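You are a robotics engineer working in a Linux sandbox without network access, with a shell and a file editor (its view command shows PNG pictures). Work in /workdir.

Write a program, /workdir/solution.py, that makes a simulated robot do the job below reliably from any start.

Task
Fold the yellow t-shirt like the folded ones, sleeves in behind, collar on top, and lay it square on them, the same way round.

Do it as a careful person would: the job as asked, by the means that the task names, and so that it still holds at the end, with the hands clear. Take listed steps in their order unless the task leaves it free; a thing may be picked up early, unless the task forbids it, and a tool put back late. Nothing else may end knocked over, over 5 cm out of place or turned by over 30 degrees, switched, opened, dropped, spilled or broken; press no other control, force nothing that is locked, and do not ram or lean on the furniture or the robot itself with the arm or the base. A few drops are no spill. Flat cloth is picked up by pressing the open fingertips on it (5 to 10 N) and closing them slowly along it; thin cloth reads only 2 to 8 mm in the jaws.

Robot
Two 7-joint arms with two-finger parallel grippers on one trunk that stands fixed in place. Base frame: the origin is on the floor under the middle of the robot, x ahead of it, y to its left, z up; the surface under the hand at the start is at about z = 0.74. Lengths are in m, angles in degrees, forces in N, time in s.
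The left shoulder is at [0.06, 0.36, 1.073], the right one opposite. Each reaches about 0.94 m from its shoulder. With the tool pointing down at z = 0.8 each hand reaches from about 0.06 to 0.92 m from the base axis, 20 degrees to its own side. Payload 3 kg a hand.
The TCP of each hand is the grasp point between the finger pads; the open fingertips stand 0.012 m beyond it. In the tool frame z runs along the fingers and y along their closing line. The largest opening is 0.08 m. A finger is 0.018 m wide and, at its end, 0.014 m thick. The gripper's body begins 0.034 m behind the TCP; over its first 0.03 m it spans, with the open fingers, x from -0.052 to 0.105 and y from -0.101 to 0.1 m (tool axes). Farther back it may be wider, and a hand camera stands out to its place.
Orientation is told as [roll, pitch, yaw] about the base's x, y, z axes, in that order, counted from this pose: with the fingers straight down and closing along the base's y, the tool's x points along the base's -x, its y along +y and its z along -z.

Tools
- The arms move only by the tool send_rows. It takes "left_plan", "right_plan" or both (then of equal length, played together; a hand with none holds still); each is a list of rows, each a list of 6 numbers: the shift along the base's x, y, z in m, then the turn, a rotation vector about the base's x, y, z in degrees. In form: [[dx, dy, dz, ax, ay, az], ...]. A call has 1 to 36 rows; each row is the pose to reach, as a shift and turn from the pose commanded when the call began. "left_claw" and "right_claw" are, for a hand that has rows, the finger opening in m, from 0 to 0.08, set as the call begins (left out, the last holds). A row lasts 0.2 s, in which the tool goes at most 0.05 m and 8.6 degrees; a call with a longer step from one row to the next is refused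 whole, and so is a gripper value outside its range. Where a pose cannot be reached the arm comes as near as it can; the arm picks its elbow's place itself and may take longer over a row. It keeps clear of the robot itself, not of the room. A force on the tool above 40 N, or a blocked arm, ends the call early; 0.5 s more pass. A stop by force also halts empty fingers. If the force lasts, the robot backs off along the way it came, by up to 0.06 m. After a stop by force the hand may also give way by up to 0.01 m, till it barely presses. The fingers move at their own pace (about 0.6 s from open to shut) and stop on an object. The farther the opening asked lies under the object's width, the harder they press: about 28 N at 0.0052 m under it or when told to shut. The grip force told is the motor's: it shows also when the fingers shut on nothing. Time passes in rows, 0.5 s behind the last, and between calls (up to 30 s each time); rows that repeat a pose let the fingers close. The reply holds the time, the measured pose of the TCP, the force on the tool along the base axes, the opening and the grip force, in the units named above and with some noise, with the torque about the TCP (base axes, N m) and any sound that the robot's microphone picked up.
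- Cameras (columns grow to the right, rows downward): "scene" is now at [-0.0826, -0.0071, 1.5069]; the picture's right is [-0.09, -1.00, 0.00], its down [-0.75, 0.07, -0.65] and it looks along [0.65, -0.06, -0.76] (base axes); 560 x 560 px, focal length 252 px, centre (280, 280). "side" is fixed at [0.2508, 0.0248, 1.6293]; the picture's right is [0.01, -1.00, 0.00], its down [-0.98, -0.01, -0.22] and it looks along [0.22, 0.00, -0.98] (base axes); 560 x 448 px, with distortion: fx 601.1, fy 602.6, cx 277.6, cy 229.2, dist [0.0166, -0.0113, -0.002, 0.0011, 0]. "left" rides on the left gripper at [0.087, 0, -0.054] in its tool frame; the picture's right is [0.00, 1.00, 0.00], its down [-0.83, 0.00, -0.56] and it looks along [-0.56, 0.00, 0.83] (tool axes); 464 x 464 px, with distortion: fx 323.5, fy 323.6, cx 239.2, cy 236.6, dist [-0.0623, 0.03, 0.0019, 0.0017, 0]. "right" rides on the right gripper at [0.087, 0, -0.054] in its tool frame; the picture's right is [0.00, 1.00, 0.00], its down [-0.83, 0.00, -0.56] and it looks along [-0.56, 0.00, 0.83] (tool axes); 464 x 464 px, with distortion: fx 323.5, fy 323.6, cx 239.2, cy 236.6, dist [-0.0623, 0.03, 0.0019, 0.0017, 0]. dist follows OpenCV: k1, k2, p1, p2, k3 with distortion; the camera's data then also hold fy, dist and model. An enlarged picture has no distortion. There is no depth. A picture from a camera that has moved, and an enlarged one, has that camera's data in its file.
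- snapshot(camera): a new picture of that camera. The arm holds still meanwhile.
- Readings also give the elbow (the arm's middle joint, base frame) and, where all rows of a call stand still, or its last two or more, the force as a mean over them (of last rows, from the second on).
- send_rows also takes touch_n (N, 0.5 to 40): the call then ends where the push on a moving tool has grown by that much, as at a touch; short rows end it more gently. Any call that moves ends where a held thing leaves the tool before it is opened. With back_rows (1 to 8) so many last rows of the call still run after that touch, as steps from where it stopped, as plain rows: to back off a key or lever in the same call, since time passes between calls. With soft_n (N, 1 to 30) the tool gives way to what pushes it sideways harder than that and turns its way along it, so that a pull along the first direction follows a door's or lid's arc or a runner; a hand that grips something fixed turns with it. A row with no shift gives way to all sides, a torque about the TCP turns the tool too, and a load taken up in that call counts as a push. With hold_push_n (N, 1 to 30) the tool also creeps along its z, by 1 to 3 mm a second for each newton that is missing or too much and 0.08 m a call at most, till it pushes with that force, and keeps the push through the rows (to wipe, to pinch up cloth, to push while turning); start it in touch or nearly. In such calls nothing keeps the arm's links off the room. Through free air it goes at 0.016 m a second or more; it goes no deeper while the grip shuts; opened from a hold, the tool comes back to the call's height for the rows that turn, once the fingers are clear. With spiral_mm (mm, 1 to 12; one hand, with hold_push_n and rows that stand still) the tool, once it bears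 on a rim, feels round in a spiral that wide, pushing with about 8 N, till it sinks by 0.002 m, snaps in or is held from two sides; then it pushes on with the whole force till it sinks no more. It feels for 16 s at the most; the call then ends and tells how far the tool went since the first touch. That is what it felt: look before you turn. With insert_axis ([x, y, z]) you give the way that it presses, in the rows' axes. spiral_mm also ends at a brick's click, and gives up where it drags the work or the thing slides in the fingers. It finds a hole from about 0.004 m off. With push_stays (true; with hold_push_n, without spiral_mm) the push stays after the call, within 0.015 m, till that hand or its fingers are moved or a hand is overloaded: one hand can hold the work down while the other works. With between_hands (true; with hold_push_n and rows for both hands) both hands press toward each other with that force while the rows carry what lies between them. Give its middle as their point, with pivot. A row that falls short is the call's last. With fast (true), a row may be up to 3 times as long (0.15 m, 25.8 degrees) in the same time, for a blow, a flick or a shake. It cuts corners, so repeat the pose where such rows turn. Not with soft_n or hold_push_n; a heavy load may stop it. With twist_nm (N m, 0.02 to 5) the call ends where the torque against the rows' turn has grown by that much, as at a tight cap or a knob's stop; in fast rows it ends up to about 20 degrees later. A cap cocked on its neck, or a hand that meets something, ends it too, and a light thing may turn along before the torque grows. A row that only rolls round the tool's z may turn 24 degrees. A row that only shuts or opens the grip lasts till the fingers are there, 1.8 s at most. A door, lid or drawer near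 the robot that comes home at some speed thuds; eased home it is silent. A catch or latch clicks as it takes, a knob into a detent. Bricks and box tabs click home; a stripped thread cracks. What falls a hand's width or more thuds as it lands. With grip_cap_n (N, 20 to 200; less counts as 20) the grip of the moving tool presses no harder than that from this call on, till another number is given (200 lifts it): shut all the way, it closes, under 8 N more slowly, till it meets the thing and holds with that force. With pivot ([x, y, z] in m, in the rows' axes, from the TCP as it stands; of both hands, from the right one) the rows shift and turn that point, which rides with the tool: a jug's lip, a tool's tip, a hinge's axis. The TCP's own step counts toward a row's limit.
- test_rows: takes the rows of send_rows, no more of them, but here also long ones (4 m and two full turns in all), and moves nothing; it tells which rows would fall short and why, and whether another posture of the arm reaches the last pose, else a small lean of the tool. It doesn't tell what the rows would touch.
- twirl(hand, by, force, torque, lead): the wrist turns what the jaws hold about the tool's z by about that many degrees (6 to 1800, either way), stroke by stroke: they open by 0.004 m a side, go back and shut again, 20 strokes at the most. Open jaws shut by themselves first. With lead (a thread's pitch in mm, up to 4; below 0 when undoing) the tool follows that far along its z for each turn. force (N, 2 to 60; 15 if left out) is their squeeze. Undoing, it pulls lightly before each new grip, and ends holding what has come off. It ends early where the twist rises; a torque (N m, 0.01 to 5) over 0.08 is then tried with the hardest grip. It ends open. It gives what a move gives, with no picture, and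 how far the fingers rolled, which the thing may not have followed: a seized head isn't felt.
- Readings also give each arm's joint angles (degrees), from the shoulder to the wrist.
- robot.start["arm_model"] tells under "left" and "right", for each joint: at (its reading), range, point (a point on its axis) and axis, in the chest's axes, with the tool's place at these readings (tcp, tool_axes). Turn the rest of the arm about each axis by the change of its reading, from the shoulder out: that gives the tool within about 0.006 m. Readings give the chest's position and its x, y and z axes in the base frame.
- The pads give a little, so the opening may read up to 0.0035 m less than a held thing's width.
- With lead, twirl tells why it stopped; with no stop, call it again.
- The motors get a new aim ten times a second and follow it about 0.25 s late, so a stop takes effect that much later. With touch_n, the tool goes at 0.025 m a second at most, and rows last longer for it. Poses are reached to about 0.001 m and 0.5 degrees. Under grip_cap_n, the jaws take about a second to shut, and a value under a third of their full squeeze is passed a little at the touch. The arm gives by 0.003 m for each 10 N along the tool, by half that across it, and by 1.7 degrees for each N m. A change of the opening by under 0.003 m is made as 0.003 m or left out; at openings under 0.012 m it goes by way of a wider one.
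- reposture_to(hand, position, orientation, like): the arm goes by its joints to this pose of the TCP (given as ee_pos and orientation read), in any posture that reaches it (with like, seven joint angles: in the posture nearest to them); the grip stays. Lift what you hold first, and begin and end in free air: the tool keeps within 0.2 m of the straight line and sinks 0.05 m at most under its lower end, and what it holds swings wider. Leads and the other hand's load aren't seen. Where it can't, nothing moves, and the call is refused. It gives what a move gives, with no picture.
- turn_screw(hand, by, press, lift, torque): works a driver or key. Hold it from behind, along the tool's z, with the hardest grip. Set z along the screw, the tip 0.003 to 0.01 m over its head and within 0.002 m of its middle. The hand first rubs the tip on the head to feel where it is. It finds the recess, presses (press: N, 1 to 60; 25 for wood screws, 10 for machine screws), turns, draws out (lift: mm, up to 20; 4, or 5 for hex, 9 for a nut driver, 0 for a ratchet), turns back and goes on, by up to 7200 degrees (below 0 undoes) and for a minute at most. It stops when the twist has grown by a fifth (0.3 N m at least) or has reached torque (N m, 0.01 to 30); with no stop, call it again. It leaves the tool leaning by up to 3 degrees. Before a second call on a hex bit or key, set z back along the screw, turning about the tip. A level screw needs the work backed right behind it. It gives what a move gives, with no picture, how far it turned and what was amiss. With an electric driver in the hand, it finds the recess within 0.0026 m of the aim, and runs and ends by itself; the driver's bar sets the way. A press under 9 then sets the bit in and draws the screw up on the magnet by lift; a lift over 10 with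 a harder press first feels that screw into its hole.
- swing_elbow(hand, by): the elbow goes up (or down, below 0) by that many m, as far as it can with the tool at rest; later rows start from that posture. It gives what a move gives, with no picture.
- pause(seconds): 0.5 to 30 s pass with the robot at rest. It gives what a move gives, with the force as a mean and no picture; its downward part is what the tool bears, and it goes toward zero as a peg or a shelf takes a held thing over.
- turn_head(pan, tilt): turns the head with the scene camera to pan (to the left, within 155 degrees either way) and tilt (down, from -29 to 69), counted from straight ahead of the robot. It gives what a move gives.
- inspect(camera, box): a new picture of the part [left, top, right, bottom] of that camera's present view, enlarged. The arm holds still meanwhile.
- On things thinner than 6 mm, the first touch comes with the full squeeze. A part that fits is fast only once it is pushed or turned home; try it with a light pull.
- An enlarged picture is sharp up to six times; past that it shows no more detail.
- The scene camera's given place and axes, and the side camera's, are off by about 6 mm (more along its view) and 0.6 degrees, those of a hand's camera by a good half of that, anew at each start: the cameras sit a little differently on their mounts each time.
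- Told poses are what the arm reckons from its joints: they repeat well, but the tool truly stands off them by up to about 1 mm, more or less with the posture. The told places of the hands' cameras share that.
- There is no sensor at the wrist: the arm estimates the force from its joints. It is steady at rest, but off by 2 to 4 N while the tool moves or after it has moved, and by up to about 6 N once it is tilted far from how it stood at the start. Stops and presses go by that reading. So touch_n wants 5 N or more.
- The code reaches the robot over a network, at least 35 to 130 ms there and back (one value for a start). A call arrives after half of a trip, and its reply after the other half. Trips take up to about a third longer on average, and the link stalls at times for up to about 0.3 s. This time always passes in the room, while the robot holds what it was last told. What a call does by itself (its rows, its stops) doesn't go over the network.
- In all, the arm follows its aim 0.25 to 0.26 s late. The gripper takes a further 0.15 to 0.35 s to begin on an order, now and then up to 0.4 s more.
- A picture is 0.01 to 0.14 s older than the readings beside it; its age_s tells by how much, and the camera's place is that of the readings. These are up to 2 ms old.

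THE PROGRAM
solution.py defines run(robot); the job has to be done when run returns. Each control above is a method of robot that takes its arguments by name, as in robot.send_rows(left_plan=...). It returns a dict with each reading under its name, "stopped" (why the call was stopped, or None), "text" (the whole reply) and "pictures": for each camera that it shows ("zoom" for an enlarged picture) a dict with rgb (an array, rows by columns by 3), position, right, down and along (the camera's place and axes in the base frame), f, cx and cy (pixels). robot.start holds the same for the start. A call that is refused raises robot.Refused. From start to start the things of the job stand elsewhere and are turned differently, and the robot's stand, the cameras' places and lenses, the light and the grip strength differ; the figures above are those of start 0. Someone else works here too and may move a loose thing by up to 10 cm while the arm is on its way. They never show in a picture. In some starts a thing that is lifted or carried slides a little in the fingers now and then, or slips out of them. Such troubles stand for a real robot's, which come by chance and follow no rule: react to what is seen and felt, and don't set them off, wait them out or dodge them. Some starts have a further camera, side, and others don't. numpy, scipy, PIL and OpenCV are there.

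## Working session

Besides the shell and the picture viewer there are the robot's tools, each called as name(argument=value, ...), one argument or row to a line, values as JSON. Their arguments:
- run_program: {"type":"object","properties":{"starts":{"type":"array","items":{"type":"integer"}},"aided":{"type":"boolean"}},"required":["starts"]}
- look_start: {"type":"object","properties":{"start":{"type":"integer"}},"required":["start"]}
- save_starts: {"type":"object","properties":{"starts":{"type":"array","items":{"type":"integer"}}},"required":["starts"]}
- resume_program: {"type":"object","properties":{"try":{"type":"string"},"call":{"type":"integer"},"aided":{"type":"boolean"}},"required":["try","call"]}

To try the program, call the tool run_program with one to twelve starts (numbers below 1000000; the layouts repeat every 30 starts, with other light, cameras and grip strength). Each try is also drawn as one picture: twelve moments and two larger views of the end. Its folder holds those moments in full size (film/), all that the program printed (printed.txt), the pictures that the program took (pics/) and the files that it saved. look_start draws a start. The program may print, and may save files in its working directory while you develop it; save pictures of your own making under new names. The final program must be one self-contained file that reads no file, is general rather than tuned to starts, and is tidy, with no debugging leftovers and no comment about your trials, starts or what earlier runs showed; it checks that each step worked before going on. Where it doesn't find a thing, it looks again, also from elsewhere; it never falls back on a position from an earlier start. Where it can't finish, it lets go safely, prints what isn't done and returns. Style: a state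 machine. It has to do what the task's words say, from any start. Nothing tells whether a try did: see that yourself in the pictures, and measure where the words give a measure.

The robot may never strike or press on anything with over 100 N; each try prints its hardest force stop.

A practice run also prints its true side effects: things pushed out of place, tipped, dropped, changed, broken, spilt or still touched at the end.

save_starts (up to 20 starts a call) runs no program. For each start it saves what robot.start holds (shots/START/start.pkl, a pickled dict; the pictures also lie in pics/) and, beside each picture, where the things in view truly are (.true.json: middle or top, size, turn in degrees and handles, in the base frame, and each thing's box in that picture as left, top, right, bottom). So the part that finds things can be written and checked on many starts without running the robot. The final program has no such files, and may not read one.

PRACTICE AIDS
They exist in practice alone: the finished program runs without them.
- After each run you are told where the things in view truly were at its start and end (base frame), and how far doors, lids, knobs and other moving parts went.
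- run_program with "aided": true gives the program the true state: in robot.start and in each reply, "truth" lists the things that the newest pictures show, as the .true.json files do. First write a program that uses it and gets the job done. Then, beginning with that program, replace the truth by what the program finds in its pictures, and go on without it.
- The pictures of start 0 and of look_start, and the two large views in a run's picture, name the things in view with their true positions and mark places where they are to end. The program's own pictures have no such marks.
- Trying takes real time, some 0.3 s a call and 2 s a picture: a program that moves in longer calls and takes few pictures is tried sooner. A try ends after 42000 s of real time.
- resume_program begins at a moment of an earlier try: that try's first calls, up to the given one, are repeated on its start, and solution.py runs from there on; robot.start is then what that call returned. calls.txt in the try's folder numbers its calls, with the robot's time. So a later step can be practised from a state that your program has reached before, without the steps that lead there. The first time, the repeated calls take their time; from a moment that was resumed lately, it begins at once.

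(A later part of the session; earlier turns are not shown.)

```bash
cd /workdir && cat dev/core.py
```

```text
"""Fold the yellow t-shirt and lay it square on the pile of folded ones."""

from collections import Counter
from contextlib import suppress

import cv2
import numpy as np
from scipy import ndimage
from scipy.spatial import cKDTree
from scipy.spatial.transform import Rotation

HANDS = ("left", "right")
SIDE = {"left": 1, "right": -1}
PARK = {"left": (0.53, 0.30, 1.03), "right": (0.53, -0.30, 1.03)}
SHOULDER = {"left": (0.06, 0.36), "right": (0.06, -0.36)}
ROOM, REACH = 0.31, 0.79        # nearest and farthest easy place of an upright hand, level from its shoulder
ELBOW_OUT = 0.375               # the left elbow is kept inside this y, for the wall on that side
WRIST = 0.21                    # from the TCP back to the wrist
WORK_X, WORK_Y = (0.15, 1.0), (-0.95, 0.65)
TABLE = 0.74                    # height of the table top
TIP = 0.012                     # the fingertips stand this far beyond the TCP
PAD_STIFFNESS = 14000.0         # of the jaws on a pinch of cloth, N/m
CLOTH = 0.004                   # top of the flat shirt over the table

PRESS = 7.0                     # push of the open fingertips on cloth to be pinched, N
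FIRM_PRESS = 8.0                # the same over the free hand's reading, to reach all layers of the folded shirt
PAT = 12.0                      # push that flattens the folded shirt, N
SIDE_BITE = 0.031               # finger openings for a side, a shoulder and the folded shirt
SHOULDER_BITE = 0.034
CARRY_BITE = 0.08
WIDE_OPEN = 0.08
THIN = (0.0009, 0.005)          # what the jaws read on a sound pinch of an edge, and of the folded shirt
THICK = (0.0042, 0.016)
GATHERED = 0.018                # of the carried shirt's bite stays taken up in its fold
BOW = 0.02                      # the hanging shirt's lower end bows out this far ahead of the hand
OVERHANG = 0.02                 # the collar is laid this far beyond the hem
TOLERANCE = 0.025               # allowed difference from the pile's size and edges
STICKING_OUT = 0.015            # allowed for anything beyond the folded shirt's rectangle
MOST_ROWS = 33                  # of a path in one call
MOST_VISITS = 8                 # of any one state


class Trouble(Exception):
    """A step did not work."""


# ---------------------------------------------------------------- geometry

def heading(angle):
    return np.array([np.cos(np.radians(angle)), np.sin(np.radians(angle))])


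def bearing(vector):
    return float(np.degrees(np.arctan2(vector[1], vector[0])))


def wrap(angle):
    return (angle + 180.0) % 360.0 - 180.0


class Frame:
    """Axes on the table: u toward a garment's collar, v to the left of that."""

    def __init__(self, origin=(0.0, 0.0), angle=0.0):
        self.origin, self.angle = np.array(origin, float), float(angle)
        self.axes = np.array([heading(angle), heading(angle + 90)])

    def world(self, uv):
        return self.origin + np.asarray(uv, float) @ self.axes

    def local(self, xy):
        return (np.asarray(xy, float) - self.origin) @ self.axes.T

    def moved(self, uv=(0.0, 0.0), turn=0.0):
        return Frame(self.world(uv), self.angle + turn)


def leaning(lean, toward):
    """The turn that swings the fingertips toward a compass direction."""
    return Rotation.from_rotvec(np.radians(lean) * np.append(heading(toward - 90), 0.0))


def pose(xy, z, yaw=0.0, lean=0.0, toward=0.0):
    """TCP pose: turned by yaw, the fingertips leaning toward a compass direction."""
    return np.array([xy[0], xy[1], z], float), leaning(lean, toward) * Rotation.from_euler("z", yaw, degrees=True)


def roomy_pose(xy, z, yaw):
    """A pose of the right hand, whose wrist leans away from the shoulder where it would be cramped."""
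    inward = SHOULDER["right"] - np.asarray(xy)
    return pose(xy, z, yaw, np.degrees(max(0.0, ROOM - np.linalg.norm(inward)) / WRIST), bearing(inward))


def view_pose(xy, z, yaw):
    """The hand pose that puts its camera at this place, looking down past the fingers."""
    return pose(np.asarray(xy) + 0.059 * heading(yaw), z - 0.084, yaw, 23, yaw + 180)


def area_and_middle(outline):
    m = cv2.moments((outline * 1000).astype(np.float32))
    return m["m00"] / 1e6, np.array([m["m10"], m["m01"]]) / m["m00"] / 1000


def hull(outline):
    """The convex hull of an outline, as closely spaced points."""
    corners = cv2.convexHull(outline.astype(np.float32))[:, 0].astype(float)
    return np.vstack([np.linspace(a, b, 2 + int(np.linalg.norm(b - a) / 0.001))
                      for a, b in zip(corners, np.roll(corners, -1, 0))])


def band(points, axis, low, high):
    """The points whose coordinate on this axis lies between two bounds."""
    low, high = sorted((low, high))
    chosen = points[(points[:, axis] >= low) & (points[:, axis] <= high)]
    if len(chosen) < 4:
        raise Trouble("the cloth's outline is not as expected")
    return chosen


def edge(points, axis, sign, low, high):
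    """Place of an outline's edge on one side of an axis, averaged over a stretch of the other."""
    cuts = np.linspace(low, high, max(2, int(abs(high - low) / 0.01) + 1))
    return sign * float(np.median([(sign * band(points, 1 - axis, a, b)[:, axis]).max()
                                   for a, b in zip(cuts, cuts[1:])]))


class Grid:
    """A raster over a level plane, along the axes of a frame."""

    def __init__(self, frame, u_range, v_range, step):
        self.frame, self.step = frame, step
        self.corner = np.array([u_range[0], v_range[0]])
        u, v = np.meshgrid(np.arange(*u_range, step), np.arange(*v_range, step), indexing="ij")
        self.xy = frame.world(np.dstack([u, v]))

    def fill(self, outline):
        cells = (self.frame.local(outline) - self.corner) / self.step
        mask = np.zeros(self.xy.shape[:2], np.uint8)
        cv2.fillPoly(mask, [np.round(cells[:, ::-1] * 16).astype(np.int32)], 1, shift=4)
        return mask > 0

    def outline(self, mask):
        contours, _ = cv2.findContours(mask.astype(np.uint8), cv2.RETR_EXTERNAL, cv2.CHAIN_APPROX_NONE)
        cells = max(contours, key=cv2.contourArea)[:, 0, ::-1]
        return self.frame.world(self.corner + cells * self.step)


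def overlap(first, second):
    """Shared part of the area that two outlines cover."""
    both = np.vstack([first, second])
    low, high = both.min(0) - 0.01, both.max(0) + 0.01
    grid = Grid(Frame(), (low[0], high[0]), (low[1], high[1]), 0.004)
    a, b = grid.fill(first), grid.fill(second)
    return (a & b).sum() / max((a | b).sum(), 1)


def snap_to(points, outline, frame):
    """Refine a frame so that model points given in it lie on an outline."""
    tree = cKDTree(outline)
    for reach in np.geomspace(0.03, 0.004, 40):
        placed = frame.world(points)
        distance, index = tree.query(placed)
        weight = 1 / (1 + (distance / reach) ** 2) ** 2
        mean_model = np.average(points, 0, weight)
        mean_seen = np.average(outline[index], 0, weight)
        a, b = (points - mean_model) * weight[:, None], outline[index] - mean_seen
        angle = bearing([(a * b).sum(), (a[:, 0] * b[:, 1] - a[:, 1] * b[:, 0]).sum()])
        frame = Frame(mean_seen, angle).moved(-mean_model)
    return frame


def lay_over(model, outline, angles):
    """The frame, among these angles, in which a model outline best covers a seen one."""
    middle_model, middle_seen = area_and_middle(model)[1], area_and_middle(outline)[1]
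    frames = [Frame(middle_seen, angle).moved(-middle_model) for angle in angles]
    return max(frames, key=lambda frame: overlap(frame.world(model), outline))


# ---------------------------------------------------------------- pictures

def project(picture, points):
    offset = np.asarray(points, float) - picture["position"]
    depth = np.maximum(offset @ picture["along"], 1e-3)
    x, y = offset @ picture["right"] / depth, offset @ picture["down"] / depth
    if picture.get("dist") is not None:
        k1, k2, p1, p2, k3 = picture["dist"]
        x, y = np.clip(x, -1.5, 1.5), np.clip(y, -1.5, 1.5)
        r = x * x + y * y
        gain = 1 + r * (k1 + r * (k2 + r * k3))
        x, y = (x * gain + 2 * p1 * x * y + p2 * (r + 2 * x * x),
                y * gain + p1 * (r + 2 * y * y) + 2 * p2 * x * y)
    return picture["cx"] + picture["f"] * x, picture["cy"] + picture.get("fy", picture["f"]) * y


def top_view(picture, grid, z):
    """The picture redrawn on a grid at height z, and where it shows that plane."""
    col, row = project(picture, np.dstack([grid.xy, np.full(grid.xy.shape[:2], z)]))
    rows, cols = picture["rgb"].shape[:2]
    seen = (col >= 1) & (col < cols - 2) & (row >= 1) & (row < picture.get("last_row", rows - 2))
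    smooth = cv2.GaussianBlur(picture["rgb"].astype(np.float32), (0, 0), 0.8)
    col, row = (np.clip(a, -2, 4000).astype(np.float32) for a in (col, row))
    return cv2.remap(smooth, col, row, cv2.INTER_LINEAR), seen


def yellowness(rgb):
    return (np.minimum(rgb[..., 0], rgb[..., 1]) - rgb[..., 2]) / (rgb[..., :2].max(-1) + 2)


def blue_share(rgb):
    return (rgb[..., 2] + 0.5) / (rgb.sum(-1) + 2)


def yellow_mask(rgb, seen):
    """Where the yellow cloth is; the limit lies between its own hue and the wood's."""
    hue = yellowness(rgb)
    sure = seen & (hue > 0.36)
    if sure.sum() < 50:
        return np.zeros_like(seen)
    cloth = np.median(hue[sure])
    around = seen & (hue < cloth - 0.13) & (hue > 0.05)
    wood = np.median(hue[around]) if around.sum() > 50 else cloth - 0.22
    return ndimage.binary_opening(seen & (hue > 0.58 * cloth + 0.42 * wood), iterations=2)


def largest(mask):
    labels, count = ndimage.label(mask)
    if count == 0:
        return mask
    return ndimage.binary_fill_holes(labels == 1 + np.argmax(np.bincount(labels.ravel())[1:]))


def yellow_outline(picture, z, step=0.002):
    """Outline of the shirt in the base frame, or None where it is not wholly in view."""
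    grid = Grid(Frame(), WORK_X, WORK_Y, step)
    rgb, seen = top_view(picture, grid, z)
    mask = largest(ndimage.binary_closing(yellow_mask(rgb, seen), iterations=2))
    if mask.sum() * step ** 2 < 0.015 or (ndimage.binary_dilation(mask, iterations=2) & ~seen).any():
        return None
    return grid.outline(mask)


def fingertip_pixel(picture, gap):
    """The pixel midway between the near edges of the two fingertips, or None."""
    rgb = cv2.GaussianBlur(picture["rgb"].astype(np.float32), (0, 0), 1.2)
    reach = picture["f"] * (gap / 2 + 0.022) / 0.098
    top, left = int(picture["cy"] + 0.17 * picture["f"]), int(picture["cx"] - reach)
    part = rgb[top:top + int(0.23 * picture["f"]), max(left, 0):int(picture["cx"] + reach)]
    share = blue_share(part)
    behind, fingers = np.percentile(share[:6], 90), np.percentile(share[-12:], 85)
    if fingers - behind < 0.035:
        return None
    labels, count = ndimage.label(ndimage.binary_opening(share > (behind + fingers) / 2, iterations=2))
    tips = []
    for label in 1 + np.argsort(np.bincount(labels.ravel())[1:])[::-1][:2]:
        rows, cols = np.nonzero(labels == label)
        tip = np.percentile(rows, 2)
        tips.append((cols[(rows > tip + 3) & (rows < tip + 14)].mean() if len(rows) > 500 else np.nan, tip))
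    if count < 2 or np.isnan(tips).any():
        return None
    apart = abs(tips[0][0] - tips[1][0]) * 0.098 / picture["f"]
    if abs(tips[0][1] - tips[1][1]) > 5 or abs(apart - gap - 0.013) > 0.007:
        return None
    return np.mean(tips, 0) + [max(left, 0), top]


def shift_between(outline, picture, xy, z, folded):
    """How far the cloth around a point lies off an outline, and how well the two then agree.

    A folded shirt shows its print, so it is taken as the convex hull of its yellow parts.
    """
    step, reach, half = 0.001, 0.045, 0.115 if folded else 0.075
    near = Grid(Frame(xy), (-half, half), (-half, half), step)
    wide = Grid(Frame(xy), (-half - reach, half + reach), (-half - reach, half + reach), step)
    rgb, seen = top_view(picture, near, z)
    cloth = yellow_mask(rgb, seen)
    if folded and cloth.any():
        cloth = near.fill(hull(near.xy[cloth]))
    seen &= cloth | ~ndimage.binary_dilation(yellowness(rgb) < 0.04, iterations=6)
    shown = np.where(cloth, 1.0, -1.0) * seen
    expected = np.where(wide.fill(outline), 1.0, -1.0)
    score = cv2.matchTemplate(expected.astype(np.float32), shown.astype(np.float32), cv2.TM_CCORR)
    score /= max(seen.sum(), 1)
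    shifts = reach - step * np.moveaxis(np.indices(score.shape), 0, -1)
    best = np.unravel_index(np.argmax(score - 10 * (shifts ** 2).sum(-1)), score.shape)
    return shifts[best], (1 + float(score[best])) / 2


def track(before, frame, after, z):
    """Where the folded shirt that one picture shows at a frame lies in a later one.

    Only edges and print are compared, so that an arm or a shadow over a part of it does not count.
    """
    def detail(picture, turn, half):
        light = np.log(top_view(picture, Grid(frame.moved(turn=-turn), *zip(-half, half), step), z)[0] + 10)
        return cv2.GaussianBlur(light, (0, 0), 1.5) - cv2.GaussianBlur(light, (0, 0), 4)

    step, reach, half = 0.002, 0.12, np.array([0.13, 0.11])
    scene = detail(after, 0, half + reach)
    scores = {turn: cv2.matchTemplate(scene, detail(before, turn, half), cv2.TM_CCOEFF_NORMED)
              for turn in range(-36, 37, 2)}
    turn = max(scores, key=lambda turn: scores[turn].max())
    _, best, _, cell = cv2.minMaxLoc(scores[turn])
    unmoved = scores[0][round(reach / step), round(reach / step)]
    return frame.moved(step * np.array(cell[::-1]) - reach, turn) if best > max(0.3, 2 * unmoved) else frame


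# ---------------------------------------------------------------- the robot

class Rig:
    """The robot's arms and cameras, in base-frame poses."""

    def __init__(self, robot):
        self.robot, self.now = robot, robot.start
        self.upright = {hand: list(robot.start[hand + "_joint angles"]) for hand in HANDS}
        self.lens_shifts = {hand: [] for hand in HANDS}
        self.head = None

    def place(self, hand):
        return np.array(self.now[hand + "_ee_pos"], float)

    def turn(self, hand):
        return Rotation.from_euler("xyz", self.now[hand + "_orientation"], degrees=True)

    def gap(self, hand):
        return self.now[hand + "_finger_gap"]

    def bulk(self, hand):
        """What the jaws would read on the cloth between them under a firm squeeze."""
        return self.gap(hand) - max(0.0, 30 - self.now[hand + "_grip_force"]) / PAD_STIFFNESS

    def push(self, hand):
        return self.now[hand + "_wrist_force"][2]

    def holds(self, hand):
        return THIN[0] < self.gap(hand) < THICK[1]

    def raised(self, hand, by, ahead=0.0):
        return self.place(hand) + [ahead, 0, by], self.turn(hand)

    def steps(self, paths, stride, swing):
        """Cut paths of equally many poses into rows that the hands play together."""
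        at = {hand: (self.place(hand), self.turn(hand)) for hand in paths}
        steps = []
        for goals in zip(*paths.values()):
            legs = {hand: (goal[0] - at[hand][0], (goal[1] * at[hand][1].inv()).as_rotvec())
                    for hand, goal in zip(paths, goals)}
            count = int(np.ceil(max(max(np.linalg.norm(shift) / stride, np.degrees(np.linalg.norm(turn)) / swing, 1)
                                    for shift, turn in legs.values())))
            steps += [{hand: (at[hand][0] + shift * part, Rotation.from_rotvec(turn * part) * at[hand][1])
                       for hand, (shift, turn) in legs.items()} for part in np.arange(1, count + 1) / count]
            at = dict(zip(paths, goals))
        return steps

    def plans(self, steps):
        return {hand + "_plan": [[*map(float, step[hand][0] - self.place(hand)),
                                  *map(float, (step[hand][1] * self.turn(hand).inv()).as_rotvec(degrees=True))]
                                 for step in steps] for hand in steps[0]}

    def follow(self, paths, stride=0.045, claws=None, within=0.008, per_call=MOST_ROWS):
        """Move along paths; tells whether the hands got to their ends.

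        With few rows in a call, an arm that gets cramped does not swing its elbow out beforehand.
        """
        steps = self.steps(paths, stride, 7.5)
        extra = {hand + "_claw": float(gap) for hand, gap in (claws or {}).items()}
        for first in range(0, len(steps), per_call):
            goals = {hand: [step[hand] for step in steps[first:first + per_call]] for hand in paths}
            part = self.steps(goals, 0.048, 8.2)
            self.now = self.robot.send_rows(**self.plans(part), **extra)
            extra, stopped = {}, self.now["stopped"]
            if "left" in paths and self.now["left_elbow"][1] > ELBOW_OUT:
                self.raise_left_elbow()
            if stopped or any(np.linalg.norm(self.place(hand) - part[-1][hand][0]) > within for hand in paths):
                return False
        return True

    def raise_left_elbow(self):
        with suppress(self.robot.Refused):
            self.now = self.robot.swing_elbow(hand="left", by=0.08)

    def go(self, goals, stride=0.045, claws=None):
        if not self.follow({hand: [goal] for hand, goal in goals.items()}, stride, claws):
            raise Trouble("a hand did not get where it was sent")

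    def stay(self, hands, rows, claw=None, **options):
        for hand in hands:
            options[hand + "_plan"] = [[0.0] * 6] * rows
            if claw is not None:
                options[hand + "_claw"] = float(claw)
        self.now = self.robot.send_rows(**options)

    def travel(self, hand, goal):
        """Take an empty hand to a pose in free air, with its elbow upright."""
        try:
            self.now = self.robot.reposture_to(hand=hand, position=goal[0].tolist(), like=self.upright[hand],
                                               orientation=goal[1].as_euler("xyz", degrees=True).tolist())
        except self.robot.Refused:
            self.follow({hand: [goal]})

    def park(self):
        """Hands up and apart, so that the head camera sees the table; one that is hindered tries again."""
        for hand in 2 * HANDS:
            if np.linalg.norm(self.place(hand) - PARK[hand]) > 0.01 or self.turn(hand).magnitude() > 0.05:
                self.travel(hand, pose(PARK[hand][:2], PARK[hand][2]))

    def look_down(self, xy, z, yaw):
        """The right hand's picture of the table from a place above it."""
        self.travel("right", view_pose(xy, z, yaw))
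        return self.hand_picture("right", calibrate=True)

    def hand_picture(self, hand, calibrate=False):
        """A hand camera's picture, its place corrected by where it shows the fingertips."""
        picture = dict(self.robot.snapshot(camera=hand)["pictures"][hand])
        for key in ("position", "right", "down", "along"):
            picture[key] = np.array(picture[key], float)
        tips = self.place(hand) + self.turn(hand).apply([-0.009, 0.0, -TIP])
        expected = np.array(project(picture, tips))
        found = fingertip_pixel(picture, self.gap(hand)) if calibrate else None
        if found is not None:
            self.lens_shifts[hand].append((expected - found) * ((tips - picture["position"]) @ picture["along"])
                                          / picture["f"])
        if self.lens_shifts[hand]:
            right, down = np.median(self.lens_shifts[hand], 0)
            picture["position"] = picture["position"] + right * picture["right"] + down * picture["down"]
        picture["last_row"] = expected[1] - 24
        return picture

    def head_picture(self, pan=None):
        """The head camera's picture, after a turn of the head where a pan is given."""
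        if pan is not None:
            self.now = self.robot.turn_head(pan=pan, tilt=52)
        self.head = self.robot.snapshot(camera="scene")["pictures"]["scene"]
        return self.head

    def head_zoom(self, around):
        """The head camera's picture, enlarged on an outline and its surroundings."""
        col, row = project(self.head, np.c_[around, np.full(len(around), TABLE)])
        half = max(np.ptp(col), np.ptp(row)) / 2 + 0.14 * self.head["f"]
        middle = np.array([col.min() + col.max(), row.min() + row.max()]) / 2
        size = np.array(self.head["rgb"].shape[1::-1])
        box = [*np.maximum(middle - half, 0), *np.minimum(middle + half, size)]
        return self.robot.inspect(camera="scene", box=[int(value) for value in box])["pictures"]["zoom"]


# ---------------------------------------------------------------- the shirt

class Shirt:
    """The open shirt's outline and measures, in a frame at the middle of its hem."""

    def __init__(self, outline):
        middle = area_and_middle(outline)[1]

        def symmetry(angle):
            frame = Frame(middle, angle)
            return overlap(outline, frame.world(frame.local(outline) * [1, -1]))

        angle = max(np.arange(-90, 90, 4.0), key=symmetry)
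        angle = max(angle + np.arange(-3, 3.1, 0.5), key=symmetry)
        self.symmetry = symmetry(angle)
        points = Frame(middle, angle).local(outline)
        sleeves_ahead = points[np.argmax(np.abs(points[:, 1])), 0] > 0
        frame = Frame(middle, angle if sleeves_ahead else wrap(angle + 180))
        self.frame = frame.moved((edge(frame.local(outline), 0, -1, -0.08, 0.08), 0))
        self.points = points = self.frame.local(outline)
        self.length = points[:, 0].max()
        self.body = {side: edge(points, 1, side, 0.02, 0.08) for side in (1, -1)}
        self.cuff, self.seam = {}, {}
        for side in (1, -1):
            tip = points[np.argmax(side * points[:, 1])]
            top = band(points[points[:, 0] > tip[0]], 1, tip[1] - side * 0.012, tip[1] - side * 0.08)
            line = np.polyfit(top[:, 1], top[:, 0], 1)
            self.cuff[side] = np.array([np.polyval(line, tip[1]), tip[1]])
            self.seam[side] = heading(bearing([-side * line[0], -side]))

    def is_open(self):
        return (self.symmetry > 0.93 and all(side * (self.cuff[side][1] - self.body[side]) > 0.04
                                             and self.seam[side][0] > 0.1 for side in (1, -1)))

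    def silhouette(self, folds):
        """The outline with the sides folded in along the lines v = folds[side]."""
        return np.c_[self.points[:, 0], np.clip(self.points[:, 1], folds.get(-1, -1), folds.get(1, 1))]

    def locate(self, outline, folds):
        """Find the shirt's frame again in a new outline; tells how well the outline fits."""
        model = self.silhouette(folds)
        frame = lay_over(model, outline, self.frame.angle + np.arange(-45, 46, 3))
        free = (self.points[:, 1] > folds.get(-1, -1) + 0.03) & (self.points[:, 1] < folds.get(1, 1) - 0.03)
        self.frame = snap_to(self.points[free], outline, frame)
        return overlap(self.frame.world(model), outline)
```

```bash
cd /workdir && cat dev/pile.py dev/main.py dev/harness.py dev/e11.py dev/r12.py dev/r13.py dev/rv.sh dev/sum.sh dev/judge.py
```

```text
# ---------------------------------------------------------------- folded shirts

def pale_mask(rgb, seen):
    """Where things are paler than the wood, as the top shirt of the pile is."""
    share = blue_share(rgb)
    wooden = seen & (yellowness(rgb) > 0.05) & ~yellow_mask(rgb, seen)
    if wooden.sum() < 50:
        return np.zeros_like(seen)
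    wood = np.median(share[wooden])
    pale = seen & (share > wood + 0.035)
    if pale.sum() < 50:
        return pale
    return ndimage.binary_opening(seen & (share > (wood + np.percentile(share[pale], 35)) / 2), iterations=2)


def pale_patches(picture, z, step=0.002):
    """Outlines of the pale patches on the table, each with whether it is wholly in view."""
    grid = Grid(Frame(), (0.2, 0.95), WORK_Y, step)
    rgb, seen = top_view(picture, grid, z)
    seen[[0, -1]] = seen[:, [0, -1]] = False
    labels, count = ndimage.label(ndimage.binary_closing(pale_mask(rgb, seen), iterations=2))
    sizes = np.bincount(labels.ravel()) * step ** 2
    patches = [ndimage.binary_fill_holes(labels == label) for label in np.argsort(-sizes)
               if label and 0.008 < sizes[label] < 0.09]
    return [(grid.outline(patch), not (ndimage.binary_dilation(patch, iterations=3) & ~seen).any())
            for patch in patches]


class Folded:
    """A folded shirt: its outline, its size and a frame at its middle.

    Its collar is at the end that lies nearest to a given direction, else at the one with the neck's notch.
    """

    def __init__(self, outline, about=None):
        self.outline, rim = outline, hull(outline)
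        middle = area_and_middle(rim)[1]
        ends = wrap(cv2.minAreaRect(rim.astype(np.float32))[2] + np.arange(4) * 90.0)
        angle = max(ends, key=lambda end: self.notch(Frame(middle, end)) if about is None else -abs(wrap(end - about)))
        for _ in range(2):
            points = Frame(middle, angle).local(rim)
            near, far = ([edge(points, 1, side, low, low + 0.03) for side in (1, -1)] for low in (-0.075, 0.035))
            left, right = (edge(points, 0, -1, low, low + 0.03) for low in (0.025, -0.055))
            angle += (2 * bearing([0.11, np.mean(far) - np.mean(near)]) + bearing([0.08, right - left])) / 3
        points = Frame(middle, angle).local(rim)
        back, front = (edge(points, 0, end, -0.04, 0.04) for end in (-1, 1))
        right, left = (edge(points, 1, side, -0.07, 0.07) for side in (-1, 1))
        self.frame = Frame(middle, angle).moved(((back + front) / 2, (left + right) / 2))
        self.length, self.width = front - back, left - right
        self.fill = area_and_middle(rim)[0] / (self.length * self.width)

    def notch(self, frame):
        """How deep the outline is cut in at the middle of the end that a frame points to."""
        return (edge(frame.local(hull(self.outline)), 0, 1, -0.02, 0.02)
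                - edge(frame.local(self.outline), 0, 1, -0.02, 0.02))

    def size(self):
        return np.array([self.length, self.width])

    def sticks_out(self):
        """How far the outline goes beyond the shirt's rectangle."""
        return (np.abs(self.frame.local(self.outline)) - self.size() / 2).max()

    def off(self, pile):
        """The widest step between this shirt's edges and a pile's."""
        signs = np.array([(1, 1), (1, -1), (-1, 1), (-1, -1)])
        corners = pile.frame.local(self.frame.world(signs * self.size() / 2))
        return np.abs(corners - signs * pile.size() / 2).max()

    def print_on(self, picture, z, limit):
        """The places on the yellow shirt's top that are less yellow than limit times the rest, and their share."""
        grid = Grid(self.frame, (-0.16, 0.16), (-0.16, 0.16), 0.002)
        rgb, seen = top_view(picture, grid, z)
        inside = ndimage.binary_erosion(grid.fill(hull(self.outline)), iterations=8) & seen
        printed = inside & (yellowness(rgb) < limit * np.median(yellowness(rgb)[inside]))
        return self.frame.local(grid.xy[printed]), printed.sum() / max(inside.sum(), 1)

    def shows_front(self, picture, z, least):
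        """Whether the chest print covers this share of the top, on the half away from the collar."""
        places, share = self.print_on(picture, z, 0.5)
        return share > least and places[:, 0].mean() < 0

    def print_width(self, picture, z):
        """How wide the chest print shows; a pleat or a sleeve over the front narrows it."""
        places = band(self.print_on(picture, z, 0.8)[0], 0, -0.16, 0.05)
        return np.ptp(np.percentile(places[:, 1], [2, 98]))

    def leaves_bare(self, picture, z):
        """Whether a broad strip of the pale shirt below shows beside this one."""
        grid = Grid(self.frame, (-0.16, 0.16), (-0.14, 0.14), 0.002)
        rgb, seen = top_view(picture, grid, z)
        covered = grid.fill(hull(self.outline))
        bare = pale_mask(rgb, seen) & ~covered & (rgb[..., 1] > 0.6 * np.median(rgb[covered, 1]))
        return ndimage.binary_opening(bare, np.ones((12, 12))).any()


def pale_shirts(picture, z, about=None):
    """The pale patches that are wholly in view and shaped like a folded shirt."""
    shirts = []
    for outline, whole in pale_patches(picture, z):
        sides = cv2.minAreaRect(outline.astype(np.float32))[1]
        if whole and min(sides) > 0.15 and area_and_middle(outline)[0] > 0.8 * np.prod(sides):
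            shirts.append(Folded(outline, about))
    return shirts


def run(robot):
    Job(robot).run()


# ======== development harness
import time,traceback
_LOG=open('log.txt','a')
def say(*a): print(*a,file=_LOG,flush=True)
np.set_printoptions(precision=3,suppress=True)
class Spy:
    def __init__(s,r): s.r=r; s.start=r.start; s.Refused=r.Refused; s.t0=time.time(); s.n=0; s.known={}; s.note(r.start)
    def note(s,L):
        for t in L.get('truth') or []:
            for n in ('yellow','white','red'):
                if n in t['name']: s.known[n]=t
    def __getattr__(s,name):
        f=getattr(s.r,name)
        def call(**k):
            s.n+=1
            try: L=f(**k)
            except s.Refused as e: say(f'#{s.n} REFUSED',name,e); raise
            s.note(L)
            if 'left_ee_pos' in L:
                hs=[h for h in HANDS if h+'_plan' in k or k.get('hand')==h]
                x={a:b for a,b in k.items() if not a.endswith('_plan') and a not in('like','position','orientation','hand')}
                first=L['text'].split('clock:')[0].strip().replace('\n',' / ')
                say(f"#{s.n} {name[:4]} t={L['clock']:.1f} w={time.time()-s.t0:.0f}",*[f"{a[:6]}={b if isinstance(b,str) else round(b,3)}" for a,b in x.items()],*[f"| {h[0]} {np.round(L[h+'_ee_pos'],3).tolist()} {np.round(L[h+'_orientation']).astype(int).tolist()} Fz={L[h+'_wrist_force'][2]} gap={L[h+'_finger_gap']*1000:.1f} g={L[h+'_grip_force']:.0f} E={np.round(L[h+'_elbow'],2).tolist()}".replace(', ',',') for h in hs],('!! '+first+str(L['stopped'])) if first or L['stopped'] else '')
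            elif name=='test_rows': say(f'#{s.n} test',L['text'][:200].replace('\n',' / '))
            else: say(f'#{s.n} {name} {k}')
            return L
        return call
    def thing(s,name):
        return s.known.get(name)
STARTS={0:(0.536,-0.012),1:(0.541,0.019),2:(0.563,-0.078),3:(0.562,-0.081),4:(0.538,-0.033),5:(0.508,-0.012),6:(0.515,-0.051),7:(0.546,-0.055),8:(0.536,-0.117),9:(0.549,0.029),10:(0.543,-0.038),11:(0.549,-0.114),12:(0.566,0.069),13:(0.561,-0.004),14:(0.489,-0.097),15:(0.531,-0.028),16:(0.528,-0.042),17:(0.532,-0.066),18:(0.562,0.027),19:(0.568,-0.042),20:(0.492,-0.006),21:(0.563,0.103),22:(0.539,0.004),23:(0.567,-0.033),24:(0.584,0.066),25:(0.57,0.039),26:(0.556,-0.01),27:(0.574,-0.011),28:(0.546,0.044),29:(0.54,-0.05)}
def which(spy):
    c=np.array(spy.thing('yellow')['centre'][:2]); return min(STARTS,key=lambda k:np.linalg.norm(c-STARTS[k]))
def tell(spy,tag,frame):
    t=spy.thing('yellow')
    if t: say('TRUTH',tag,'mid',frame.local(t['centre'][:2]),frame.local(np.array(t['own_corners']+[t['neck']])[:,:2]).round(3).tolist(),'top',t['top_z'],'open',t['lies_open'])
def traced(owner,name,after=None):
    f=getattr(owner,name) if not isinstance(owner,dict) else owner[name]
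    def g(*a,**k):
        r=f(*a,**k)
        if after: after(r,*a,**k)
        return r
    g.__name__=name
    if isinstance(owner,dict): owner[name]=g
    else: setattr(owner,name,g)
def folded(f,ref): return f'd={ref.local(f.frame.origin)} a={wrap(f.frame.angle-ref.angle):.1f} {f.length:.3f}x{f.width:.3f} fill {f.fill:.2f}'
def instrument(spy):
    traced(globals(),'shift_between',lambda r,*a:say('closeup',r[0],round(r[1],3)))
    traced(Hands,'pinch',lambda r,s,p,*a,**k:say('PINCH',[round(s.rig.gap(h)*1000,1) for h in p]))
    traced(Hands,'draw_out',lambda r,s,f,d,z:say('DRAW',round(f.angle),round(d,3)))
    traced(Shirt,'locate',lambda r,s,o,f:say('FIT',list(f),round(r,3)))
    def pile(r,j,*a):
        w=spy.thing('white'); p=j.pile
        say('PILE',r,p and folded(p,Frame(w['centre'][:2],w['yaw']+90) if w else Frame()),j.pile_z,p and np.array([p.notch(p.frame.moved(turn=t)) for t in (0,90,180,270)]))
    traced(Job,'measure_pile',pile)
    traced(Rig,'follow',lambda r,g,p,*a,**k:r or say('SHORT',{h:np.round(p[h][-1][0]-g.place(h),3).tolist() for h in p}))
    traced(globals(),'track',lambda r,b,f,*a:say('HEAD',r and (f.local(r.origin),round(wrap(r.angle-f.angle),1))))
    traced(Job,'out_of_reach',lambda r,j,p:say('REACH',round(j.too_far,3)))
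    traced(Job,'check_side',lambda r,j:say('BEYOND',j.hinge and round(j.hinge.local(j.outline)[:,0].max(),3)))
    traced(Job,'check_half',lambda r,j:say('HALF',round(j.hinge.local(j.outline)[:,0].max(),3),round(np.ptp(j.hinge.local(j.outline)[:,0])/j.shirt.length,2)))
    def packet(r,j,xy):
        p=j.packet; on=j.on_pile(p.frame.origin); t=spy.thing('yellow')
        say('LAID' if on else 'PACKET',folded(p,j.pile.frame if on else p.frame),f'out {p.sticks_out():.3f} w{100*j.print_widths[-1]/j.print_widths[0]:.0f}',f'off {p.off(j.pile):.3f} bare {int(p.leaves_bare(r,j.pile_z))}' if on else '',t and f"top {t['top_z']}"); tell(spy,'on' if on else 'packet',j.pile.frame if on else p.frame)
    traced(Job,'see_packet',packet)
    def guard(name):
        f=getattr(Job,name)
        def g(j):
            say('STATE',name)
            try: return f(j)
            except Trouble as e: say('TROUBLE',name,e); raise
            except Exception: say(traceback.format_exc()); raise
        g.__name__=name; setattr(Job,name,g)
    for n in 'recover pull_nearer find_pile find_shirt fold_side check_side tuck fold_half check_half find_packet confirm_pile pick_up carry lay_down smooth flatten check_pile'.split(): guard(n)
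def side_views(j):
    f=j.pile.frame; j.rig.travel('right',pose(f.origin+[0,0.27],0.90,-90,25,-90)); j.rig.hand_picture('right')
def run(robot):
    spy=Spy(robot)
    try:
        instrument(spy); experiment(spy)
    except Exception as e:
        say(traceback.format_exc()); print('EXC',repr(e)[:80])
def experiment(spy):
    Job(spy).run()
def experiment(spy):
    V=dict(steps='fp',inset=0.025,far=0.025,force=7,least=-9,gap=0.03,z=0.771); V.update(@V@); say(V)
    j=Job(spy); rig=j.rig; H=j.hands; rig.upright={'left':[11.8,-2.5,5.0,135.9,0.1,46.6,16.7],'right':[11.3,0.9,4.5,126.0,-0.1,53.1,15.8]}
    f=Frame(*V['pile']); j.pile=Folded(hull(f.world(np.array([(1,1),(1,-1),(-1,-1),(-1,1)])*[0.1115,0.091])),f.angle); z=j.pile_z=V['z']; j.collar=f.angle
    def see(c):
        j.see_packet(f.origin); p=j.packet; w=spy.thing('white');
        print(c,f"{p.length*1000:.0f}x{p.width*1000:.0f} fill {p.fill:.2f} off {p.off(j.pile)*1000:.0f} top {spy.thing('yellow')['top_z']}",w and w['centre'][:2],end=' | ')
    see('0')
    for c in V['steps']:
        P=j.packet; F=P.frame
        if c=='s': H.spread(P,z)
        if c=='w': j.widen()
        if c=='p': H.pat(P,z)
        if c=='f':
            xy=F.world((-P.length/2+V['inset'],0))
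            rig.follow({'right':[roomy_pose(xy,z+TIP+h,F.angle) for h in (0.09,0.045)]},claws={'right':V['gap']})
            H.press(['right'],V['force'],V['least'])
            rig.follow({'right':[(rig.place('right')+[*heading(F.angle+180)*V['far'],0],rig.turn('right'))]},stride=0.005)
            rig.go({'right':rig.raised('right',0.05)})
        if c=='o':
            xy=F.world((-P.length/2+V['inset'],0))
            rig.follow({'right':[roomy_pose(xy,z+TIP+h,F.angle-90) for h in (0.09,0.045)]},claws={'right':V['gap']})
            H.press(['right'],V['force'],V['least'])
            rig.stay(['right'],2,claw=WIDE_OPEN)
            rig.go({'right':rig.raised('right',0.05)})
        see(c)
def experiment(spy):
    V=dict(pre='',cover=-0.004,side=0.0,stop='',z=0.771); V.update(@V@); say(V); globals().update({k:v for k,v in V.items() if k.isupper()})
    j=Job(spy); rig=j.rig; H=j.hands; rig.upright={'left':[11.8,-2.5,5.0,135.9,0.1,46.6,16.7],'right':[11.3,0.9,4.5,126.0,-0.1,53.1,15.8]}
    f=Frame(*V['pile']); j.pile=Folded(hull(f.world(np.array([(1,1),(1,-1),(-1,-1),(-1,1)])*[0.1115,0.091])),f.angle); j.pile_z=V['z']; j.collar=V['collar']
    def corners(F): t=spy.thing('yellow'); return (F.local(np.array(t['own_corners'])[2:,:2])*1000).round().astype(int).tolist()
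    def hang():
        rig.head_picture(); t=spy.thing('yellow'); d=rig.place('right')[2]-np.array(t['own_corners']+[t['neck']])[:,2]; print(f"{rig.gap('right')*1000:.1f}/{rig.now['right_grip_force']:.0f}",(d*1000).round().astype(int),end=' | ')
    def laid(): p=j.packet; print(f"{p.length*1000:.0f}x{p.width*1000:.0f} off {p.off(j.pile)*1000:.0f} top {spy.thing('yellow')['top_z']}",corners(f),end=' | ')
    j.see_packet(np.array(V['at']))
    for c in V['pre']:
        if c=='s': H.spread(j.packet,TABLE)
        if c=='p': H.pat(j.packet,TABLE)
    if V['pre']: j.see_packet(j.packet.frame.origin); print(f"{j.packet.length*1000:.0f}x{j.packet.width*1000:.0f}",spy.thing('yellow')['top_z'],corners(j.packet.frame),end=' | ')
    init=Pinch.__init__
    def shifted(s,at,outward,yaw,opening,cover): init(s,at+V['side']*heading(outward-90),outward,yaw,opening,V['cover'])
    Pinch.__init__=shifted
    j.pick_up(); hang()
    if V['stop']=='lift': return
    H.carry(f,j.packet.length); hang(); j.collar=f.angle
    j.lay_down(); laid()
    if V['stop']=='lay': return
    j.smooth(); j.flatten(); j.check_pile(); laid(); print(j.undone)
#!/bin/bash
# rv.sh TEMPLATE "dict(...)"
python3 - "$1" "$2" <<'P'
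import sys
open('/workdir/dev/_r.py','w').write(open(f'/workdir/dev/{sys.argv[1]}.py').read().replace('@V@',sys.argv[2]))
P
cd /workdir && ./mk.sh _r
#!/bin/bash
# sum.sh RUN : one line a start
for d in $(ls -d runs/$1_start* | sort -t t -k3 -n); do f=$d/log.txt
echo "${d##*start}: P$(grep -h ^PINCH $f | tail -n +3 | cut -c7- | tr -d ' \n') $(grep -h ^PACKET $f | sed 's/.*a=[^ ]* //;s/ fill.*//' | tr '\n' ' ') $(grep -h ^LAID $f | sed -n '1p;x;$p;x;h;$p' | cut -c6- | sed 's/fill [^ ]*//;s/^/=> /;s/bare 0//;s/None//;s/out 0.00[0-9]//' | tr '\n' ' ') n$(grep -c ^LAID $f) $(grep -c "!!" $f | sed "s/^0$//;s/.$/&stop/") $(grep -h -E '^(TROUBLE|Trace)' $f | tr '\n' ';')" | sed 's/0\.\([0-9][0-9][0-9]\)/\1/g;s/  */ /g'; done
"""judge.py RUN : measure the end of each try of the plain program from its pictures, and draw them"""
import sys,glob,json,cv2,numpy as np
exec(open('dev/core.py').read()+open('dev/pile.py').read())
def load(f):
    p=json.load(open(f[:-3]+'json')); p['rgb']=cv2.imread(f)[...,::-1]
    for k in ('position','right','down','along'): p[k]=np.array(p[k],float)
    p['last_row']=310; return p
ims=[]
for d in sorted(glob.glob(f'runs/{sys.argv[1]}_start*'),key=lambda d:int(d.split('start')[1])):
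    fs=sorted(glob.glob(d+'/pics/*right.png')); P=[load(f) for f in fs[1:]]; last=P[-1]; s=d.split('start')[1]
    try:
        near=[p for p in P if abs(p['position'][2]-1.15)<0.005 and np.linalg.norm(p['position'][:2]-last['position'][:2])<0.13]
        views=[v[0] for v in (pale_shirts(p,0.771,0) for p in near) if v][-2:]
        pile=views[0]; pile.frame=Frame(np.mean([v.frame.origin for v in views],0),np.mean([v.frame.angle for v in views]))
        o=yellow_outline(last,0.793); F=Folded(hull(o),0); q=pile.frame.local(o)
        box=np.r_[q.min(0)+pile.size()/2,q.max(0)-pile.size()/2]*1000
        print(s,f'size {F.length*1000:.0f}x{F.width*1000:.0f} pile {pile.length*1000:.0f}x{pile.width*1000:.0f} mid',(pile.frame.local(F.frame.origin)*1000).round(),f'turn {F.frame.angle-pile.frame.angle:.1f} corners {F.off(pile)*1000:.0f} box',box.round(),f'out {Folded(o,F.frame.angle).sticks_out()*1000:.0f}',open(d+'/printed.txt').read().strip()[:12])
    except Exception as e: print(s,'not measured',repr(e)[:60],open(d+'/printed.txt').read().strip())
    im=cv2.resize(last['rgb'][40:280,90:390,::-1],(350,280),interpolation=cv2.INTER_CUBIC); im=np.clip(im*min(2.0,max(1,190/np.percentile(im[...,2],97))),0,255).astype('u1').copy()
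    cv2.putText(im,s,(3,15),0,0.5,(255,255,0),1); ims.append(im)
while len(ims)%4: ims.append(ims[0]*0)
cv2.imwrite('pics/m.png',np.vstack([np.hstack(ims[i:i+4]) for i in range(0,len(ims),4)]))
```

```bash
cd /workdir && ls runs/058_start300 runs/058_start302 && python3 dev/judge.py 058; tail -n 12 runs/058_start300/calls.txt; for r in 051 057; do dev/sum.sh $r; done; cat dev/hang.py | head -40
```

```text
runs/058_start300:
calls.txt
film
film.png
pics
printed.txt
solution.py

runs/058_start302:
calls.txt
film
film.png
pics
printed.txt
solution.py
300 size 233x178 pile 227x185 mid [-2. 11.] turn 5.9 corners 27 box [-9. 10.  7. 12.] out 4 Not done: th
301 not measured IndexError('list index out of range') 
302 size 230x191 pile 225x184 mid [-14. -11.] turn 6.4 corners 27 box [-18. -21.  -5.   1.] out 2 Not done: th
303 size 224x191 pile 227x185 mid [ 2. -7.] turn -1.9 corners 14 box [  3. -11.   2.  -3.] out 1 The shirt li
304 size 223x188 pile 222x182 mid [-6.  9.] turn 6.5 corners 24 box [-6. -2.  1. 17.] out 4 The shirt li
305 size 218x196 pile 222x181 mid [-2.  2.] turn 0.7 corners 11 box [ 0. -5. -2. 11.] out 1 The shirt li
306 size 228x190 pile 227x186 mid [3. 4.] turn 4.6 corners 15 box [-0.  1.  9. 12.] out 2 The shirt li
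307 size 222x180 pile 224x183 mid [ 3. 10.] turn 2.2 corners 16 box [ 2. 11.  2. 11.] out 2 The shirt li
308 size 220x182 pile 223x182 mid [-8.  4.] turn 0.8 corners 11 box [-8.  4. -9.  4.] out 1 The shirt li
309 size 209x184 pile 219x179 mid [-1.  0.] turn 1.7 corners 9 box [ 2. -2. -3.  5.] out 2 The shirt li
325 size 223x183 pile 222x181 mid [2. 3.] turn 0.1 corners 4 box [ 1. -0.  4.  5.] out 2 The shirt li
326 size 208x171 pile 218x179 mid [ 5. -4.] turn -1.7 corners 13 box [ 8. -1.  2. -8.] out 3 The shirt li
156 250.1 s send_rows
157 252.1 s send_rows
158 254.1 s send_rows
159 255.7 s send_rows
160 257.7 s send_rows
161 259.7 s send_rows
162 260.7 s send_rows
163 262.8 s reposture_to
164 262.9 s snapshot
165 264.4 s send_rows
166 265.2 s send_rows
167 267.4 s reposture_to
213: P[2.4,3.7][7.1] 238x184 => d=[-006 -012] a=-3.8 235x175 off 023 top 831 => d=[-007 -011] a=-3.7 234x178 off 021 top 0.83 => d=[-007 -011] a=-3.4 234x176 off 022 top 821 n5 
214: P[2.7,2.9][6.9] 232x203 => d=[-011 -001] a=-3.6 206x177 off 025 top 848 => d=[-008 -002] a=-5.1 212x183 off 021 top 848 => d=[-007 -0. ] a=-2.2 223x191 off 010 top 0.82 n3 
215: P[3.2,3.2][8.4] 222x188 => d=[ 0. -001] a=-1.3 210x173 off 008 top 832 => d=[ 004 -0. ] a=-1.0 216x184 off 009 top 827 => d=[-008 0. ] a=0.1 222x187 off 008 top 812 n4 
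218: P[2.9,2.9][9.7] 214x187 => d=[-003 -002] a=-1.0 208x178 off 012 top 832 => d=[-003 -002] a=-0.5 211x184 off 010 top 831 => d=[-008 -001] a=-0.3 217x188 off 012 top 0.81 n3 
219: P[1.9,3.1][8.2] 217x194 => d=[005 005] a=3.1 205x186 off 019 top 833 => d=[005 002] a=2.2 208x198 off 017 top 826 => d=[-008 002] a=0.7 214x201 off 014 top 811 n4 
221: P[3.4,2.8][7.7] 223x198 => d=[ 009 -0. ] a=0.0 214x181 off 014 top 834 => d=[005 004] a=2.9 208x211 off 023 top 828 => d=[0. 005] a=1.3 225x210 off 021 top 814 n4 
222: P[2.1,2.9][8.6] 221x175 => d=[-0. -005] a=-6.9 213x172 off 024 top 828 => d=[ 002 -002] a=-6.2 219x175 off 018 top 821 => d=[-002 -004] a=-5.8 221x178 off 017 top 812 n5 
223: P[2.6,2.6][9.1] 212x174 => d=[011 005] a=2.1 200x168 off 025 top 834 => d=[013 001] a=0.4 204x181 off 023 top 825 => d=[-014 003] a=1.3 214x180 off 020 top 812 n5 
227: P[2.7,2.7][8.2] 221x189 => d=[ 017 -007] a=-1.5 213x181 out 010 off 023 bare 1 top 833 => d=[ 015 -002] a=2.9 208x190 out 012 off 027 bare 1 top 0.83 => d=[ 009 -001] a=4.1 220x191 out 012 off 017 top 819 n3 
229: P[3.2,3.0][7.6] 225x193 => d=[ 005 -004] a=-6.2 208x175 off 023 top 0.84 => d=[005 0. ] a=-4.1 207x188 off 021 top 839 => d=[-001 0. ] a=-3.8 219x192 off 012 top 815 n4 
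231: P[3.3,3.3][3.3,3.3][8.3] 218x186 => d=[001 006] a=0.8 209x173 off 012 top 834 => d=[001 002] a=-0.8 215x184 off 006 top 829 => d=[-0. 002] a=0.4 223x186 off 005 top 812 n4 
233: P[2.9,2.3][8.4] 215x188 => d=[-002 -002] a=-1.3 204x178 off 013 top 831 => d=[-001 -001] a=-0.7 209x190 off 009 top 827 => d=[-009 001] a=0.4 215x191 off 014 top 813 n4 
234: P[3.2,4.5][2.9,2.7][10.4] 227x186 => d=[004 009] a=5.4 201x173 w91 off 024 bare 1 => d=[001 008] a=4.9 199x184 w104 off 022 => d=[-005 0.01 ] a=5.0 209x183 w107 off 020 n5 
235: P[3.2,3.2][3.2,2.9][9.3] 225x193 => d=[-006 002] a=3.1 212x186 w100 off 016 => d=[-007 005] a=5.6 212x194 w109 off 022 => d=[-015 005] a=4.9 219x195 w105 off 025 n3 
236: P[2.2,3.0][8.5] 224x208 => d=[-004 002] a=0.6 216x189 w109 off 008 => d=[0. 001] a=-2.3 218x205 out 010 w115 off 016 => d=[-001 001] a=-1.2 229x208 w113 off 016 n3 
237: P[2.5,2.7][9.5] 218x176 => d=[-004 006] a=-2.6 209x168 w95 off 017 => d=[-003 006] a=-2.3 212x175 w104 off 014 => d=[-008 004] a=-1.8 219x179 w103 off 012 n4 
238: P[3.1,2.7][10.4] 214x187 => d=[001 007] a=3.5 201x184 w98 off 017 => d=[001 0.01 ] a=4.1 204x190 w107 off 022 => d=[-009 0.01 ] a=3.2 215x193 w105 off 022 n3 
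239: P[2.9,2.9][8.6] 224x203 => d=[-009 004] a=0.1 211x180 w108 off 014 => d=[-007 005] a=0.7 213x186 w115 off 013 => d=[-012 005] a=-0.7 220x187 w115 off 014 n3 
243: P[2.6,2.6][9.2] 222x188 => d=[002 004] a=3.7 202x176 w91 off 018 => d=[-0. -002] a=1.6 206x190 w107 off 012 => d=[-003 -001] a=2.3 213x191 w105 off 012 n4 
251: P[2.2,2.9][9.4] 215x184 => d=[ 007 -001] a=-0.5 205x181 w100 off 016 => d=[007 001] a=1.4 208x190 w113 off 017 => d=[-001 002] a=2.3 215x189 w114 off 010 n4 
253: P[2.0,2.7][11.1] 217x174 => d=[-015 -017] a=2.1 216x175 w102 off 025 => d=[-012 -016] a=2.4 215x178 w107 off 022 => d=[-019 -016] a=2.0 217x179 w107 off 025 n4 
257: P[2.2,2.7][9.5] 221x184 => d=[-003 -004] a=-2.3 206x181 w102 off 015 => d=[-001 -005] a=-2.7 211x185 w107 off 012 => d=[-006 -006] a=-3.3 220x185 w109 off 014 n4 
260: P[1.9,2.7][9.9] 217x172 => d=[ 008 -005] a=-3.6 211x164 w95 off 021 => d=[ 006 -001] a=-1.9 210x175 w104 off 016 => d=[ 003 -002] a=-3.7 220x175 w105 off 013 n4 
284: P[3.4,2.9][9.2] 231x184 => d=[001 003] a=-2.7 211x177 w89 off 011 => d=[005 003] a=-2.1 219x186 w102 off 011 => d=[-003 004] a=-1.7 230x186 w101 off 009 n3 
import sys,glob,cv2,re,numpy as np
ims=[]
for d in sys.argv[2:]:
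    d='runs/'+d; L=open(d+'/log.txt').read().split('\n'); zs=sorted(glob.glob(d+'/pics/*zoom*.png'))
    i=next(i for i,l in enumerate(L) if l.startswith('HEAD')); k=sum(1 for l in L[:i] if ' inspect ' in l)
    g=[re.search(r'gap=([\d.]+) g=(\d+)',l) for l in L[:i]]; g=[m for m in g if m][-1]
    im=cv2.resize(cv2.imread(zs[k-1]),(230,230),interpolation=cv2.INTER_AREA); gn=min(2.0,max(1,190/np.percentile(im[...,2],97))); im=np.clip(im*gn,0,255).astype('u1')
    cv2.putText(im,f"{d.split('start')[1]} {g[1]}/{g[2]}",(3,222),0,0.5,(255,255,0),1); ims.append(im)
cols=int(sys.argv[1])
while len(ims)%cols: ims.append(ims[0]*0)
cv2.imwrite('pics/m.png',np.vstack([np.hstack(ims[i:i+cols]) for i in range(0,len(ims),cols)]))
```

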